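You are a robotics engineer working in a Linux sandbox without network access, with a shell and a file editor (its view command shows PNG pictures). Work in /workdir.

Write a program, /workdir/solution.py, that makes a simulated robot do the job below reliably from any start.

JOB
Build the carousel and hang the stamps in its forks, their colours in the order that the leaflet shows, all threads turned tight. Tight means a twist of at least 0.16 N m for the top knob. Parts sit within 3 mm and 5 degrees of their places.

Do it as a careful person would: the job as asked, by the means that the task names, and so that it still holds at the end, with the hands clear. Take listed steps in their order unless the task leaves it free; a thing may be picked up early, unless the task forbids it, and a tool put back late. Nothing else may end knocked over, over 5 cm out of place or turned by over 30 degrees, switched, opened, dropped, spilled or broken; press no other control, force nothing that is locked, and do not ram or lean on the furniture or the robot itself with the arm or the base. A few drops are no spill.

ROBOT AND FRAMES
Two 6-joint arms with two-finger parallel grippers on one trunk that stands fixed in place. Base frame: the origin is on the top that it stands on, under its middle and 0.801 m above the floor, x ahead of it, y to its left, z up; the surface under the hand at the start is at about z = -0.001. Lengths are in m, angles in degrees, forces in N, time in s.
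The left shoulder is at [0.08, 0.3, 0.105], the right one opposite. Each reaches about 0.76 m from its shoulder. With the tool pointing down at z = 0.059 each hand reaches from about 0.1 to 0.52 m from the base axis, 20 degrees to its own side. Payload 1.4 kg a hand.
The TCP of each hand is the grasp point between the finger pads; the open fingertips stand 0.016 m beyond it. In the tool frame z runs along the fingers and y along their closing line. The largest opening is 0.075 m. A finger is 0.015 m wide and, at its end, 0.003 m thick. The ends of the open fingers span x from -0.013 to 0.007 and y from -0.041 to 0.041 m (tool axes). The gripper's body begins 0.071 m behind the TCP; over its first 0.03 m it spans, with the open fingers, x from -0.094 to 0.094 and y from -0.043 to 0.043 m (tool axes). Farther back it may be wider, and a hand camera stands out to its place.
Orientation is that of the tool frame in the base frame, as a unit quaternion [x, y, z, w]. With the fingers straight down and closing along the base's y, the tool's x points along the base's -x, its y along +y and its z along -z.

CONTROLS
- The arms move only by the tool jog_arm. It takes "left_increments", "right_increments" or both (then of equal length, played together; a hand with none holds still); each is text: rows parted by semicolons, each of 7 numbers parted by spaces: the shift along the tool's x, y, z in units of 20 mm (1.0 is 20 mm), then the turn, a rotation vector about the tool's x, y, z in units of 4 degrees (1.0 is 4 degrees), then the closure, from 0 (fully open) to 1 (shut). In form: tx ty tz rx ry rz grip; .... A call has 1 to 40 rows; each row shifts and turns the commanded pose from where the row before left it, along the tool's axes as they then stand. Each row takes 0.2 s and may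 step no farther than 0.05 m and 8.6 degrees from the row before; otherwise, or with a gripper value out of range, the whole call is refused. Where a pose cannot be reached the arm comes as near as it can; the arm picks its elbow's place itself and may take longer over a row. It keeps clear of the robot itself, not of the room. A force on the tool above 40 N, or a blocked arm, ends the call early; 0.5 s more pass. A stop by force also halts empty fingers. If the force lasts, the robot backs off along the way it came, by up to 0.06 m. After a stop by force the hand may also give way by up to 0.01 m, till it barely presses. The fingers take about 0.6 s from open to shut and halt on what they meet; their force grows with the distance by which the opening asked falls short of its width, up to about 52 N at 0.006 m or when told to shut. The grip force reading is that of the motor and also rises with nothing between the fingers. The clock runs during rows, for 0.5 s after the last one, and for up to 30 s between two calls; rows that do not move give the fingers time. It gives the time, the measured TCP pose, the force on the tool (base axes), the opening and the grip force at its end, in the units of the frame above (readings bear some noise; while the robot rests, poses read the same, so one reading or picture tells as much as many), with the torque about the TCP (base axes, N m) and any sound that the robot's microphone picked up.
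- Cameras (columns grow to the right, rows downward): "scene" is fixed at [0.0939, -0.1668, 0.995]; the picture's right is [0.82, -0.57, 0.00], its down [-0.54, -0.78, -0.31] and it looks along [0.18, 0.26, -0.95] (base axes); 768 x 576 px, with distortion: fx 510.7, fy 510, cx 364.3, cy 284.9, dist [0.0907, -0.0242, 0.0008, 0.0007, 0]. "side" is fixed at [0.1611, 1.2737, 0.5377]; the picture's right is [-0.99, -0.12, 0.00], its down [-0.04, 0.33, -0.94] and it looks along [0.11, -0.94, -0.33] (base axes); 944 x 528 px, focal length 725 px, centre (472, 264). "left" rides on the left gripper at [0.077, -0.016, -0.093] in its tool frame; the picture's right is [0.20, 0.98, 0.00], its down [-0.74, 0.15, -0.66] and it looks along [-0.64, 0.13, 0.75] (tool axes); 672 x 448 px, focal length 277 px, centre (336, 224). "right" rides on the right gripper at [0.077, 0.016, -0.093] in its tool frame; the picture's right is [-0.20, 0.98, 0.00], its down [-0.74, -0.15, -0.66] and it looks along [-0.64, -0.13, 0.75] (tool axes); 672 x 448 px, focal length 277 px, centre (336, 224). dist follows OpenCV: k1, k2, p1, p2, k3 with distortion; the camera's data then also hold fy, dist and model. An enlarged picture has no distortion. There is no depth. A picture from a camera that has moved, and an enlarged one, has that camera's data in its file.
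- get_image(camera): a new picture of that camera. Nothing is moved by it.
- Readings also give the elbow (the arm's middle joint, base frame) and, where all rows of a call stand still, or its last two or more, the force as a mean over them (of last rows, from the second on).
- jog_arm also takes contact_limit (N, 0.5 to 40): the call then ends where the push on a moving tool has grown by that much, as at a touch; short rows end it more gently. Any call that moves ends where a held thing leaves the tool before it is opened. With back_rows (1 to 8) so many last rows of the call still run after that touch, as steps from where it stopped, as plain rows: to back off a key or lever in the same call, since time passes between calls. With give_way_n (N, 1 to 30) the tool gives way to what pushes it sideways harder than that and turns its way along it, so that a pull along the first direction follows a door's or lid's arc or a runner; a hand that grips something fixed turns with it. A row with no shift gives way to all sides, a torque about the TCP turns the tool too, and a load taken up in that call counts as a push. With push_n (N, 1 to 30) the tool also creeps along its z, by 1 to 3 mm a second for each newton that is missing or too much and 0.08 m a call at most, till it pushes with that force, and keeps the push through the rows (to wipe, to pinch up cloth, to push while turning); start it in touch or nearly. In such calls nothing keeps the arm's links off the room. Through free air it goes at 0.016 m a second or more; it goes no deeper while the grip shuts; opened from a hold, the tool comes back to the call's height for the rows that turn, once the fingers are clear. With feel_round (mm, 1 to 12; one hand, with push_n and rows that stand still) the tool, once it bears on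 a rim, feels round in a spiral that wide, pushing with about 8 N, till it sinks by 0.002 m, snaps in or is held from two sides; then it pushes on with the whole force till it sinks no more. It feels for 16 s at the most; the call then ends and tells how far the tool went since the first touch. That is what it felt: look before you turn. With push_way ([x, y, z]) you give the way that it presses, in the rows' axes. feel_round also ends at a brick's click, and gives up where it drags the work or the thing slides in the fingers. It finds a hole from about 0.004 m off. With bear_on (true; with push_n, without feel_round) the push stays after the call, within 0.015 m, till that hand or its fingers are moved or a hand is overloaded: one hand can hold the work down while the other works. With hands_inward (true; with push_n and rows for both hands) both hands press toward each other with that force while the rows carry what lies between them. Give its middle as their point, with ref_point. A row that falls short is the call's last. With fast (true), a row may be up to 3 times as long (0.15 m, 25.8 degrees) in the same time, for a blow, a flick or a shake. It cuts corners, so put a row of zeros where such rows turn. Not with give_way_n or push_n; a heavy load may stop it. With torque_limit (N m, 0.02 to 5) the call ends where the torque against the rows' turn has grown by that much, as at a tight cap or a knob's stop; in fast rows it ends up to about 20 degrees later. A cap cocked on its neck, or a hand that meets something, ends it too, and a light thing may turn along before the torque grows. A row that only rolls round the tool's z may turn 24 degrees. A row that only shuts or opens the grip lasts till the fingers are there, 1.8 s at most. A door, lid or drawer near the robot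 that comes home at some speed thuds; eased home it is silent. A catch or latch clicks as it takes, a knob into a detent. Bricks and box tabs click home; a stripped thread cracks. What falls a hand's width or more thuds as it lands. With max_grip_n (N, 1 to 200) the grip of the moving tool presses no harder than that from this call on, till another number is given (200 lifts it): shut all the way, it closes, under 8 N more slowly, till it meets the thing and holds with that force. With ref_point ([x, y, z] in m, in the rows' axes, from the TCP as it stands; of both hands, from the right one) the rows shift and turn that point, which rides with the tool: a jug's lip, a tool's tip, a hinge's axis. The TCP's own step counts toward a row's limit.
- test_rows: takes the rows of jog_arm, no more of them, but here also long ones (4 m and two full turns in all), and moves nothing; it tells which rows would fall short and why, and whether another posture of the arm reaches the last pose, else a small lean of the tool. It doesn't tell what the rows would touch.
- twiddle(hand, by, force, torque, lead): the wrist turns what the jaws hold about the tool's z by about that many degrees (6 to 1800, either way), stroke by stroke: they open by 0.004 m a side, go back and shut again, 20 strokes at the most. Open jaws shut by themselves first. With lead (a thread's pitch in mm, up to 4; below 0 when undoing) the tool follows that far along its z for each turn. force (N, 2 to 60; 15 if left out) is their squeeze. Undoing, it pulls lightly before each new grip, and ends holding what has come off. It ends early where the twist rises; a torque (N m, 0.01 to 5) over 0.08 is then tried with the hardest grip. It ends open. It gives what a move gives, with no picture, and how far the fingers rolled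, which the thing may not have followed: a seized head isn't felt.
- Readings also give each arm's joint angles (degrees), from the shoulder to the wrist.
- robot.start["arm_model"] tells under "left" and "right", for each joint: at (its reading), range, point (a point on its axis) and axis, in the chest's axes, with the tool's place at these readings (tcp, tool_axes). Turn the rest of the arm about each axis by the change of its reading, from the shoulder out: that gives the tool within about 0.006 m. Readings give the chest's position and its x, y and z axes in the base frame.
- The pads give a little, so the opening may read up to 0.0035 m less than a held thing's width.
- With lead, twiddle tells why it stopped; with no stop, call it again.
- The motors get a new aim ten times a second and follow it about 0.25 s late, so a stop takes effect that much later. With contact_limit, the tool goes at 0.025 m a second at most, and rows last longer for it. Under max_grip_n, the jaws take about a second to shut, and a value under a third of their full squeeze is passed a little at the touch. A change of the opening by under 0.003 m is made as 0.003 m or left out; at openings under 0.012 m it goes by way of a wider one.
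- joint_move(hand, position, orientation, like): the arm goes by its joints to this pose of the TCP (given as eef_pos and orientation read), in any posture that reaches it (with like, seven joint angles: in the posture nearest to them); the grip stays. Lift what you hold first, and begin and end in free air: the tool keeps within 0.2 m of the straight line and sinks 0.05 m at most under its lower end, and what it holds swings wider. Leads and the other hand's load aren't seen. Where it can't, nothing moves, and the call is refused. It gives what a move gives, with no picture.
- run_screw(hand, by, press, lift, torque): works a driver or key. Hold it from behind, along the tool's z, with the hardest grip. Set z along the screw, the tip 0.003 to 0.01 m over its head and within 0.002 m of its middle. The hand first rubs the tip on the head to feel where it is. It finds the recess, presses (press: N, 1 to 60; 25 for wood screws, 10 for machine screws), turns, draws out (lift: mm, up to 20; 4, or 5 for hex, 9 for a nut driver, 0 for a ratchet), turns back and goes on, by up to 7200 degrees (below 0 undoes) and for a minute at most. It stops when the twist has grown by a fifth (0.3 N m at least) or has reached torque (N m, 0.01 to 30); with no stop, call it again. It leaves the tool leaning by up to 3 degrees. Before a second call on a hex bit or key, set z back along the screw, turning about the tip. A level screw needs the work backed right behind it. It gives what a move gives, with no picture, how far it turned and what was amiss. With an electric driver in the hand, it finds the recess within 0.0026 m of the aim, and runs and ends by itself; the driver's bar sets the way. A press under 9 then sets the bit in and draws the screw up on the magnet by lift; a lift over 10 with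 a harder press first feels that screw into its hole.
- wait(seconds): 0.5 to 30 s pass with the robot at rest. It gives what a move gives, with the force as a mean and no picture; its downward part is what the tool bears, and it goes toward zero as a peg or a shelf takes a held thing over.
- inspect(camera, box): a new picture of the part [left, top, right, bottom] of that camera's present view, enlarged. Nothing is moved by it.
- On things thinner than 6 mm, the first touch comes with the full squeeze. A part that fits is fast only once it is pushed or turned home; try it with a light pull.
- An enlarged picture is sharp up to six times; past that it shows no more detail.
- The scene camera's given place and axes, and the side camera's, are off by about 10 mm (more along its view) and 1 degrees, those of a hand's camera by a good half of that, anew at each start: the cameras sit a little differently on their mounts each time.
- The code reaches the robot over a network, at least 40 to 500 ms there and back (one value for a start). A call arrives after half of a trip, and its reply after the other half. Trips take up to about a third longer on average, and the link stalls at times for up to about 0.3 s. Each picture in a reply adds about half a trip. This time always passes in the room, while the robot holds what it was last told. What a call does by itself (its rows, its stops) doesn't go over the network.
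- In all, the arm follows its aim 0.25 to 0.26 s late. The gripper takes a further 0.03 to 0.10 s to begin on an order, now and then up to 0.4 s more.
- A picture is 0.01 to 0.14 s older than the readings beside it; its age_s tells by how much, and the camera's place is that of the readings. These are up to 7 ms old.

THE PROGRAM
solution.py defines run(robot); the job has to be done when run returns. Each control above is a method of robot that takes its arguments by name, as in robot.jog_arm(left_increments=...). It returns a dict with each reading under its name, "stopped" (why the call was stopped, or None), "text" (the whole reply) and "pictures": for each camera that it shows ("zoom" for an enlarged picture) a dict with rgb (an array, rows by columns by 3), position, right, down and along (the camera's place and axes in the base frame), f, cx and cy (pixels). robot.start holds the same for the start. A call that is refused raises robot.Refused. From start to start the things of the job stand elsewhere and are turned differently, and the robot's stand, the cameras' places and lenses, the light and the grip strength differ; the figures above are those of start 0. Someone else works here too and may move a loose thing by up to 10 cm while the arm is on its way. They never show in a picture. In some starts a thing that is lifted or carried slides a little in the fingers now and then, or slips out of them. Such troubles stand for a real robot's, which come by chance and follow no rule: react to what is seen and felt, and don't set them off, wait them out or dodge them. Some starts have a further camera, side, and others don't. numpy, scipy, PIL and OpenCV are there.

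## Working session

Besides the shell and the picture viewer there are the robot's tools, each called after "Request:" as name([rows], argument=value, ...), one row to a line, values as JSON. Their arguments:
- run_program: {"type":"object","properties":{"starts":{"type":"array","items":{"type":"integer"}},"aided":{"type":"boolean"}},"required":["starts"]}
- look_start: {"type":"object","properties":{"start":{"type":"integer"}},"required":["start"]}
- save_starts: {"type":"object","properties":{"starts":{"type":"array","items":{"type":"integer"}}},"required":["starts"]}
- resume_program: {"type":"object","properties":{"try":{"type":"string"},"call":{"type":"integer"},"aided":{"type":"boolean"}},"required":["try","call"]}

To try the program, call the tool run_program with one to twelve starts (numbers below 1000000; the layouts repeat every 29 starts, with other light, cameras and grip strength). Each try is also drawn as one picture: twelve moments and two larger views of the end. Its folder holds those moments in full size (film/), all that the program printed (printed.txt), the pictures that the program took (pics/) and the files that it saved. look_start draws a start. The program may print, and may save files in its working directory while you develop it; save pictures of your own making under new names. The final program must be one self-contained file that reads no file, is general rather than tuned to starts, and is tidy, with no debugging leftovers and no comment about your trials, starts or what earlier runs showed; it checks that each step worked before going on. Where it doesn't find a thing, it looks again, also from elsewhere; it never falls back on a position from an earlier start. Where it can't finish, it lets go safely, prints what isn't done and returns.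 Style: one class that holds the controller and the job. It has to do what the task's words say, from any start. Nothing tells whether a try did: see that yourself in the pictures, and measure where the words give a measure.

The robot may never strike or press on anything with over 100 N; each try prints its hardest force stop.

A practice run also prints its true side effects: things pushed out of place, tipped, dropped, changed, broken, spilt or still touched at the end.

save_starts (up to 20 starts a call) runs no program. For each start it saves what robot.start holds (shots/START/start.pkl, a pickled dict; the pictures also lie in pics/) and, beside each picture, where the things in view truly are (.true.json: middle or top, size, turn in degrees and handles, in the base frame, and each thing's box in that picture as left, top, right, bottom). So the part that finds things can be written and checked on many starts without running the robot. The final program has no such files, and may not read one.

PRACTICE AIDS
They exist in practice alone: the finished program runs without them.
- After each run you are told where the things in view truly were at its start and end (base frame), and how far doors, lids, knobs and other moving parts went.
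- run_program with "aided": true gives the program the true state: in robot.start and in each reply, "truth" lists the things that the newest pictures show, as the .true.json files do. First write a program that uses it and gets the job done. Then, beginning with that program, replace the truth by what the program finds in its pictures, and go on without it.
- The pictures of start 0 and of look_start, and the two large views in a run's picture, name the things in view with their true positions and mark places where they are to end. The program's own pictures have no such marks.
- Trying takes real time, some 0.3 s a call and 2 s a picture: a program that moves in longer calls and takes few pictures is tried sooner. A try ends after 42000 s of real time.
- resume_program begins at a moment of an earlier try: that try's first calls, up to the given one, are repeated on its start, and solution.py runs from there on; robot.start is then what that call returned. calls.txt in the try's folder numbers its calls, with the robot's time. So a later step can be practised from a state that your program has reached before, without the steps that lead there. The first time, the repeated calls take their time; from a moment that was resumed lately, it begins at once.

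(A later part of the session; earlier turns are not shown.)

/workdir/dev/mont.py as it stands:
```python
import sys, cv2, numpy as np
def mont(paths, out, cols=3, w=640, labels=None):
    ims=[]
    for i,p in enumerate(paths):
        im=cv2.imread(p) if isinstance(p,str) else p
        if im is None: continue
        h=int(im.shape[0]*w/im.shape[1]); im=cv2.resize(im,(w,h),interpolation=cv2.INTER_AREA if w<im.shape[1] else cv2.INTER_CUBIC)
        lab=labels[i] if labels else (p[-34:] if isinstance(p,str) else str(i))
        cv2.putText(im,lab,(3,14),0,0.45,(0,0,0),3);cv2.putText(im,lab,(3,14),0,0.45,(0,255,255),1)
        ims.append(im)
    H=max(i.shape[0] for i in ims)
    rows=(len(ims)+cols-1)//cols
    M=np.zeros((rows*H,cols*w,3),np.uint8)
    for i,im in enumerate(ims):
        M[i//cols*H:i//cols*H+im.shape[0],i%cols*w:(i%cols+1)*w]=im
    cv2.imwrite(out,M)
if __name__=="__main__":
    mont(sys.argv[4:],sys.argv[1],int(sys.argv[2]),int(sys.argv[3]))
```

```bash
cd /workdir && cat dev/harness.py dev/e4.py dev/off.py; ls runs; ls runs/007_start0
```

```text
# ===================================================================== dev harness
import os, sys, time, pickle, traceback
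np.set_printoptions(suppress=True, precision=2, linewidth=200)
U6 = np.array([1000, 1000, 1000, 1, 1, 1])
class Tap:
    def __init__(s, robot):
        s.r = robot; s.start = robot.start; s.Refused = robot.Refused; s.n = 0; s.np = 0; s.truth = robot.start.get('truth'); s.t = 0
        s.f = open('replies.txt', 'w', buffering=1)
    def __getattr__(s, name):
        def call(**k):
            r = getattr(s.r, name)(**k); s.n += 1
            if r.get('truth'): s.truth = r['truth']
            if name in ('inspect', 'get_image'): s.np += 1
            else:
                s.t = r.get('time_s', s.t)
                print(s.n, name, {a: (b.count(';') + 1 if 'incr' in a else b) for a, b in k.items()}, r['text'].replace('\n', ' | '), file=s.f)
                if r.get('stopped'): log('STOPPED', r['stopped'])
                for key in r:
                    if 'sound' in key or 'heard' in key: log('SOUND', key, r[key])
            return r
        return call
TAP = None
def log(*a): print('[%d t%.0f c%.0f]' % (TAP.n, TAP.t, time.process_time()), *a)
def overlay(view, items, name):
    im = (255 * (view.rgb[..., ::-1] / 255.) ** 0.75).astype('u1').copy()
    for (kind, pose, screens), col in zip(items, [(255, 0, 255), (0, 255, 0), (255, 255, 0)] * 9):
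        for u in outline(view, kind, pose, screens, 260)[1]: cv2.circle(im, tuple(int(x) for x in np.round((u - 0.5) * 16)), 13, col, -1, cv2.LINE_AA, 4)
    os.makedirs('ov', exist_ok=True)
    cv2.imwrite('ov/%04d_%s_%s.jpg' % (getattr(view, 'n', TAP.n), view.camera, name.replace(' ', '_')), im[::-1, ::-1] if view.camera in SIDE else im)
class Dev(CarouselBuilder):
    def snap(s, *a):
        v = super().snap(*a); v.n = TAP.n
        os.makedirs('views', exist_ok=True)
        pickle.dump({**vars(v), 'rgb': cv2.imencode('.jpg', v.rgb, [1, 96])[1]}, open('views/%04d.pkl' % v.n, 'wb'))
        return v
    def play(s, hand, postures, *a, **k):
        before = s.arms[hand].aim.copy(); ok = super().play(hand, postures, *a, **k)
        print(TAP.n, SIDE[hand], int(ok), *np.round(np.r_[s.arms[hand].aim, s.joints(hand), postures[-1], postures[-2] + s.arms[hand].lag if len(postures) > 1 else before], 3), file=open('joints.txt', 'a'))
        return ok
    def find(s, thing, views):
        ok = super().find(thing, views)
        log('find', thing.name, ok, ok and (apply(thing.pose, shape_of(thing.kind).middle) * 1000, round(lean(thing.pose))))
        return ok
    def mark(s, name):
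        s.reply = s.robot.wait(seconds=0.5); log('MARK', name)
        pickle.dump(({k: v for k, v in vars(s).items() if k != 'robot'}, s.robot.start, TAP.n), open('mark_%s.pkl' % name, 'wb'))
def begin(robot, resume=None):
    global TAP
    sys.stdout = open('log.txt', 'w', buffering=1); cv2.setNumThreads(1)
    TAP = Tap(robot)
    if resume:
        state, TAP.start, TAP.n = pickle.load(open('/workdir/runs/' + resume, 'rb'))
    b = Dev(TAP)
    if resume: vars(b).update(state)
    return b
def run(robot):
    b=begin(robot)
    try:
        P=b.calibrate()
        for h,a in b.arms.items(): log(h,a.offsets,offset(a.told_mount,a.mount)*U6,offset(np.eye(4),a.stand)*U6)
        log(len(P),np.histogram(P[:,2]*1000,np.arange(-4.5,13))[0]); b.points=P
        b.plan=b.read_leaflet(P);log(b.plan)
        b.park();V=b.tiles()
        for w in FORKS:
            for c in b.plan[w]: b.new_thing(w.replace('wheel','stamp'),c)
        for k,p in (('large wheel','bottle green'),('small wheel','bottle green'),('tube','steel'),('tube','steel'),('knob','black')): b.new_thing(k,p)
        for t in b.things: b.find(t,V)
        b.mark('survey')
    except Exception: traceback.print_exc(file=sys.stdout); b.mark('fail')
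import sys,pickle,time,glob,os
os.environ['OPENBLAS_NUM_THREADS']='1'
sys.path.insert(0,'/workdir/dev')
for _f in sorted(glob.glob('/workdir/src/*.py')): pass
exec(compile(''.join(open(_f).read() for _f in sorted(glob.glob('/workdir/src/*.py'))),'src','exec'))
from mont import mont
np.set_printoptions(suppress=True,precision=2,linewidth=170)
def draw(view,kind,pose,screens=(),im=None,col=(0,255,0),above=-1,count=400):
    if im is None: im=(255*(view.rgb[...,::-1]/255.)**0.75).astype('u1').copy()
    p,px,n=outline(view,kind,pose,screens,count,above)
    for u in px: cv2.circle(im,tuple(np.round((u-0.5)*16).astype(int)),10,col,-1,cv2.LINE_AA,4)
    return im
def crop(im,px,pad=20,asp=1.0):
    lo=px.min(0)-pad;hi=px.max(0)+pad;c=(lo+hi)/2;h=max((hi-lo)[1],(hi-lo)[0]/asp)
    return cv2.getRectSubPix(im,(int(h*asp),int(h)),(float(c[0]),float(c[1])))
def readpose(r,h):
    T=shift(r[h+'_eef_pos']);T[:3,:3]=Rotation.from_quat(r[h+'_orientation']).as_matrix(); return T
def kind_of_truth(t):
    return {'carousel foot':'foot','spacer tube':'tube','top knob':'knob','large wheel':'large wheel','small wheel':'small wheel'}.get(t['name']) or (('large stamp' if sorted(t['size'])[1]>0.034 else 'small stamp') if t['name']=='office stamp' else None)
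def truth_pose(t): return shift([*t['centre'][:2],t['foot_top_z'][0]])@turn(UP,t['yaw'])
002_start0
003_start0
004_start0
004_start1
004_start12
005_start4
005_start5
005_start6
005_start7
005_start8
005_start9
006_start0
007_start0
007_start5
007_start8
calls.txt
film
film.png
joints.txt
log.txt
mark_survey.pkl
pics
printed.txt
replies.txt
solution.py
views
```

View /workdir/start0/pics/000_scene.png

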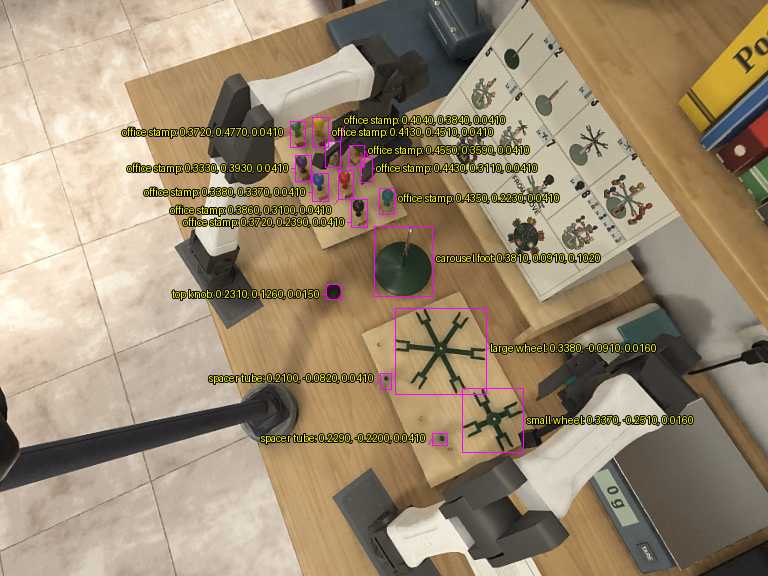

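View /workdir/start0/pics/000_side.png

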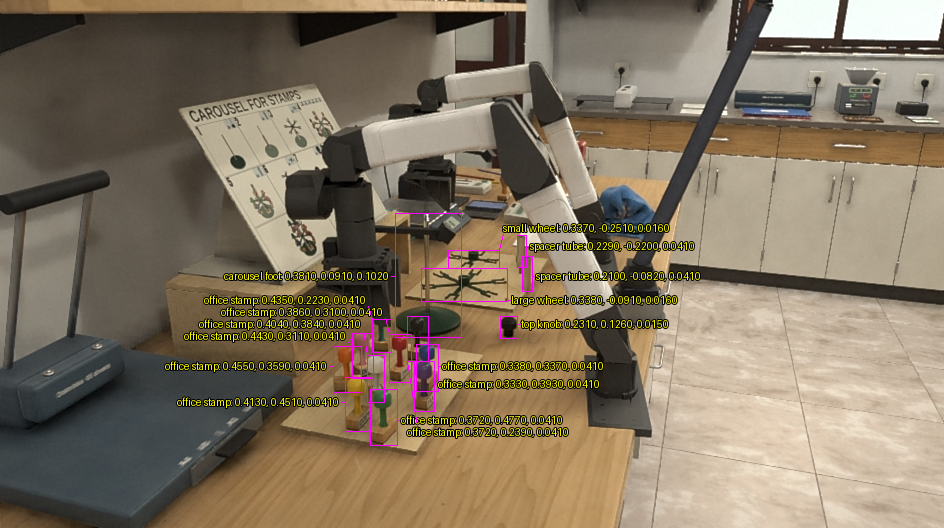

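```bash
cd /workdir && cat runs/007_start0/log.txt; tail -3 runs/007_start0/replies.txt; cat runs/007_start0/printed.txt | head -60; ls shots; ls shots/0 shots/0/pics; cat dev/mont.py
```

```text
[13 t10 c1] find foot True (array([366.61,  87.87,  99.5 ]), 0)
[85 t128 c18] left [-1.35  0.51 -0.39  3.95  1.2   1.89] [ 4.24 -3.59  2.17 -0.29 -0.29 -0.19] [ 2.61 -1.52 -8.67 -0.03 -0.98  0.12]
[85 t128 c18] right [ 1.65  0.39 -0.71 -0.84  0.6  -1.2 ] [ 0.91 -0.46 -7.67 -0.31 -0.23 -0.32] [-2.73  1.71 -5.15  0.15 -0.75  0.15]
[85 t128 c18] 4666 [ 0  0  0  0  0  1  1  1  8  9 12 39 74 74 54  7  7]
[87 t128 c19] {'large wheel': ['red', 'orange', 'yellow', 'green', 'blue', 'black'], 'small wheel': ['white', 'purple', 'teal', 'pink']}
[98 t128 c19] find foot True (array([372.91, 100.03, 103.47]), 0)
[99 t128 c19] find red stamp True (array([372.28, 320.16,  36.18]), 0)
[100 t128 c20] find orange stamp True (array([439.82, 372.08,  35.99]), 0)
[101 t128 c20] find yellow stamp True (array([396.17, 463.06,  35.43]), 0)
[102 t128 c21] find green stamp True (array([353.51, 487.61,  36.7 ]), 1)
[103 t128 c21] find blue stamp True (array([324.2 , 347.29,  34.57]), 0)
[104 t128 c21] find black stamp True (array([360.75, 249.42,  35.01]), 0)
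[105 t128 c22] find white stamp True (array([387.9 , 395.99,  36.24]), 0)
[106 t128 c22] find purple stamp True (array([316.71, 401.89,  37.02]), 0)
[107 t128 c22] find teal stamp True (array([424.32, 235.62,  35.67]), 1)
[108 t128 c23] find pink stamp True (array([429.22, 322.83,  38.17]), 0)
[109 t128 c23] find large wheel True (array([335.26, -82.33,  13.23]), 0)
[110 t128 c24] find small wheel True (array([ 339.2 , -242.18,   13.12]), 0)
[111 t128 c25] find tube True (array([207.31, -77.12,  39.02]), 0)
[112 t128 c25] find tube True (array([ 229.99, -214.83,   38.85]), 0)
[113 t128 c26] find knob True (array([222.83, 131.77,  12.2 ]), 0)
[114 t159 c26] MARK survey
84 jog_arm {'right_increments': 40} time_s: 126.7 | left_eef_pos: [-0.1284, 0.5703, 0.2226] | left_orientation: [0.861, -0.445, -0.217, -0.112] | left_contact_force: [-0.2, 0.4, -0.3] | left_torque: [0.06, -0.04, 0.0] | left_width: 0.075 | left_grasp_force: 0.1 | left_joint angles: [-124.8, -0.6, 0.0, 84.5, 67.9, 90.2, 0.4] | left_elbow: [0.0499, 0.314, 0.369] | right_eef_pos: [-0.0745, -0.5892, 0.2182] | right_orientation: [0.834, 0.496, -0.21, 0.118] | right_contact_force: [2.6, 2.9, -2.9] | right_torque: [-0.01, 0.02, -0.06] | right_width: 0.075 | right_grasp_force: 0.1 | right_joint angles: [-114.0, -2.7, 0.0, 87.4, 67.6, 92.8, 3.8] | right_elbow: [0.0573, -0.307, 0.3691] | right joints allow a turn about the tool's z of: [120.0, -130.0] | chest position: [0.0, 0.0, 0.105] | chest axes: [[1.0, 0.0, 0.0], [0.0, 1.0, 0.0], [0.0, 0.0, 1.0]]
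85 jog_arm {'right_increments': 2} time_s: 127.8 | left_eef_pos: [-0.1284, 0.5703, 0.2226] | left_orientation: [0.861, -0.445, -0.217, -0.112] | left_contact_force: [0.3, 1.0, 1.3] | left_torque: [0.07, 0.03, -0.03] | left_width: 0.075 | left_grasp_force: 0.1 | left_joint angles: [-124.8, -0.6, 0.0, 84.5, 67.9, 90.2, 0.4] | left_elbow: [0.0499, 0.314, 0.369] | right_eef_pos: [-0.13, -0.5694, 0.22] | right_orientation: [0.861, 0.446, -0.217, 0.109] | right_contact_force: [2.3, 2.8, -4.0] | right_torque: [-0.02, 0.05, -0.07] | right_width: 0.075 | right_grasp_force: 0.1 | right_joint angles: [-125.0, -0.6, 0.0, 85.0, 67.5, 90.4, 0.2] | right_elbow: [0.0502, -0.3141, 0.3691] | right joints allow a turn about the tool's z of: [120.0, -120.0] | chest position: [0.0, 0.0, 0.105] | chest axes: [[1.0, 0.0, 0.0], [0.0, 1.0, 0.0], [0.0, 0.0, 1.0]]
114 wait {'seconds': 0.5} time_s: 159.1 | left_eef_pos: [-0.1284, 0.5703, 0.2225] | left_orientation: [0.861, -0.445, -0.217, -0.112] | left_contact_force: [0.8, -0.3, -0.1] | left_mean force: [0.38, -0.2, 0.88] | left_torque: [0.07, -0.02, 0.04] | left_width: 0.075 | left_grasp_force: 0.1 | left_joint angles: [-124.8, -0.6, 0.0, 84.5, 67.9, 90.2, 0.4] | left_elbow: [0.0499, 0.314, 0.369] | right_eef_pos: [-0.1301, -0.5693, 0.2201] | right_orientation: [0.862, 0.446, -0.217, 0.109] | right_contact_force: [2.4, 3.0, -3.3] | right_mean force: [2.21, 3.15, -3.36] | right_torque: [-0.03, 0.06, -0.05] | right_width: 0.075 | right_grasp_force: 0.0 | right_joint angles: [-125.0, -0.6, 0.0, 85.0, 67.5, 90.4, 0.2] | right_elbow: [0.0502, -0.3141, 0.3691] | chest position: [0.0, 0.0, 0.105] | chest axes: [[1.0, 0.0, 0.0], [0.0, 1.0, 0.0], [0.0, 0.0, 1.0]]
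0
1
10
11
12
13
14
3
4
5
6
7
8
9
shots/0:
pics
start.pkl

shots/0/pics:
000_left.json
000_left.png
000_left.true.json
000_right.json
000_right.png
000_right.true.json
000_scene.json
000_scene.png
000_scene.true.json
000_side.json
000_side.png
000_side.true.json
import sys, cv2, numpy as np
def mont(paths, out, cols=3, w=640, labels=None):
    ims=[]
    for i,p in enumerate(paths):
        im=cv2.imread(p) if isinstance(p,str) else p
        if im is None: continue
        h=int(im.shape[0]*w/im.shape[1]); im=cv2.resize(im,(w,h),interpolation=cv2.INTER_AREA if w<im.shape[1] else cv2.INTER_CUBIC)
        lab=labels[i] if labels else (p[-34:] if isinstance(p,str) else str(i))
        cv2.putText(im,lab,(3,14),0,0.45,(0,0,0),3);cv2.putText(im,lab,(3,14),0,0.45,(0,255,255),1)
        ims.append(im)
    H=max(i.shape[0] for i in ims)
    rows=(len(ims)+cols-1)//cols
    M=np.zeros((rows*H,cols*w,3),np.uint8)
    for i,im in enumerate(ims):
        M[i//cols*H:i//cols*H+im.shape[0],i%cols*w:(i%cols+1)*w]=im
    cv2.imwrite(out,M)
if __name__=="__main__":
    mont(sys.argv[4:],sys.argv[1],int(sys.argv[2]),int(sys.argv[3]))
```

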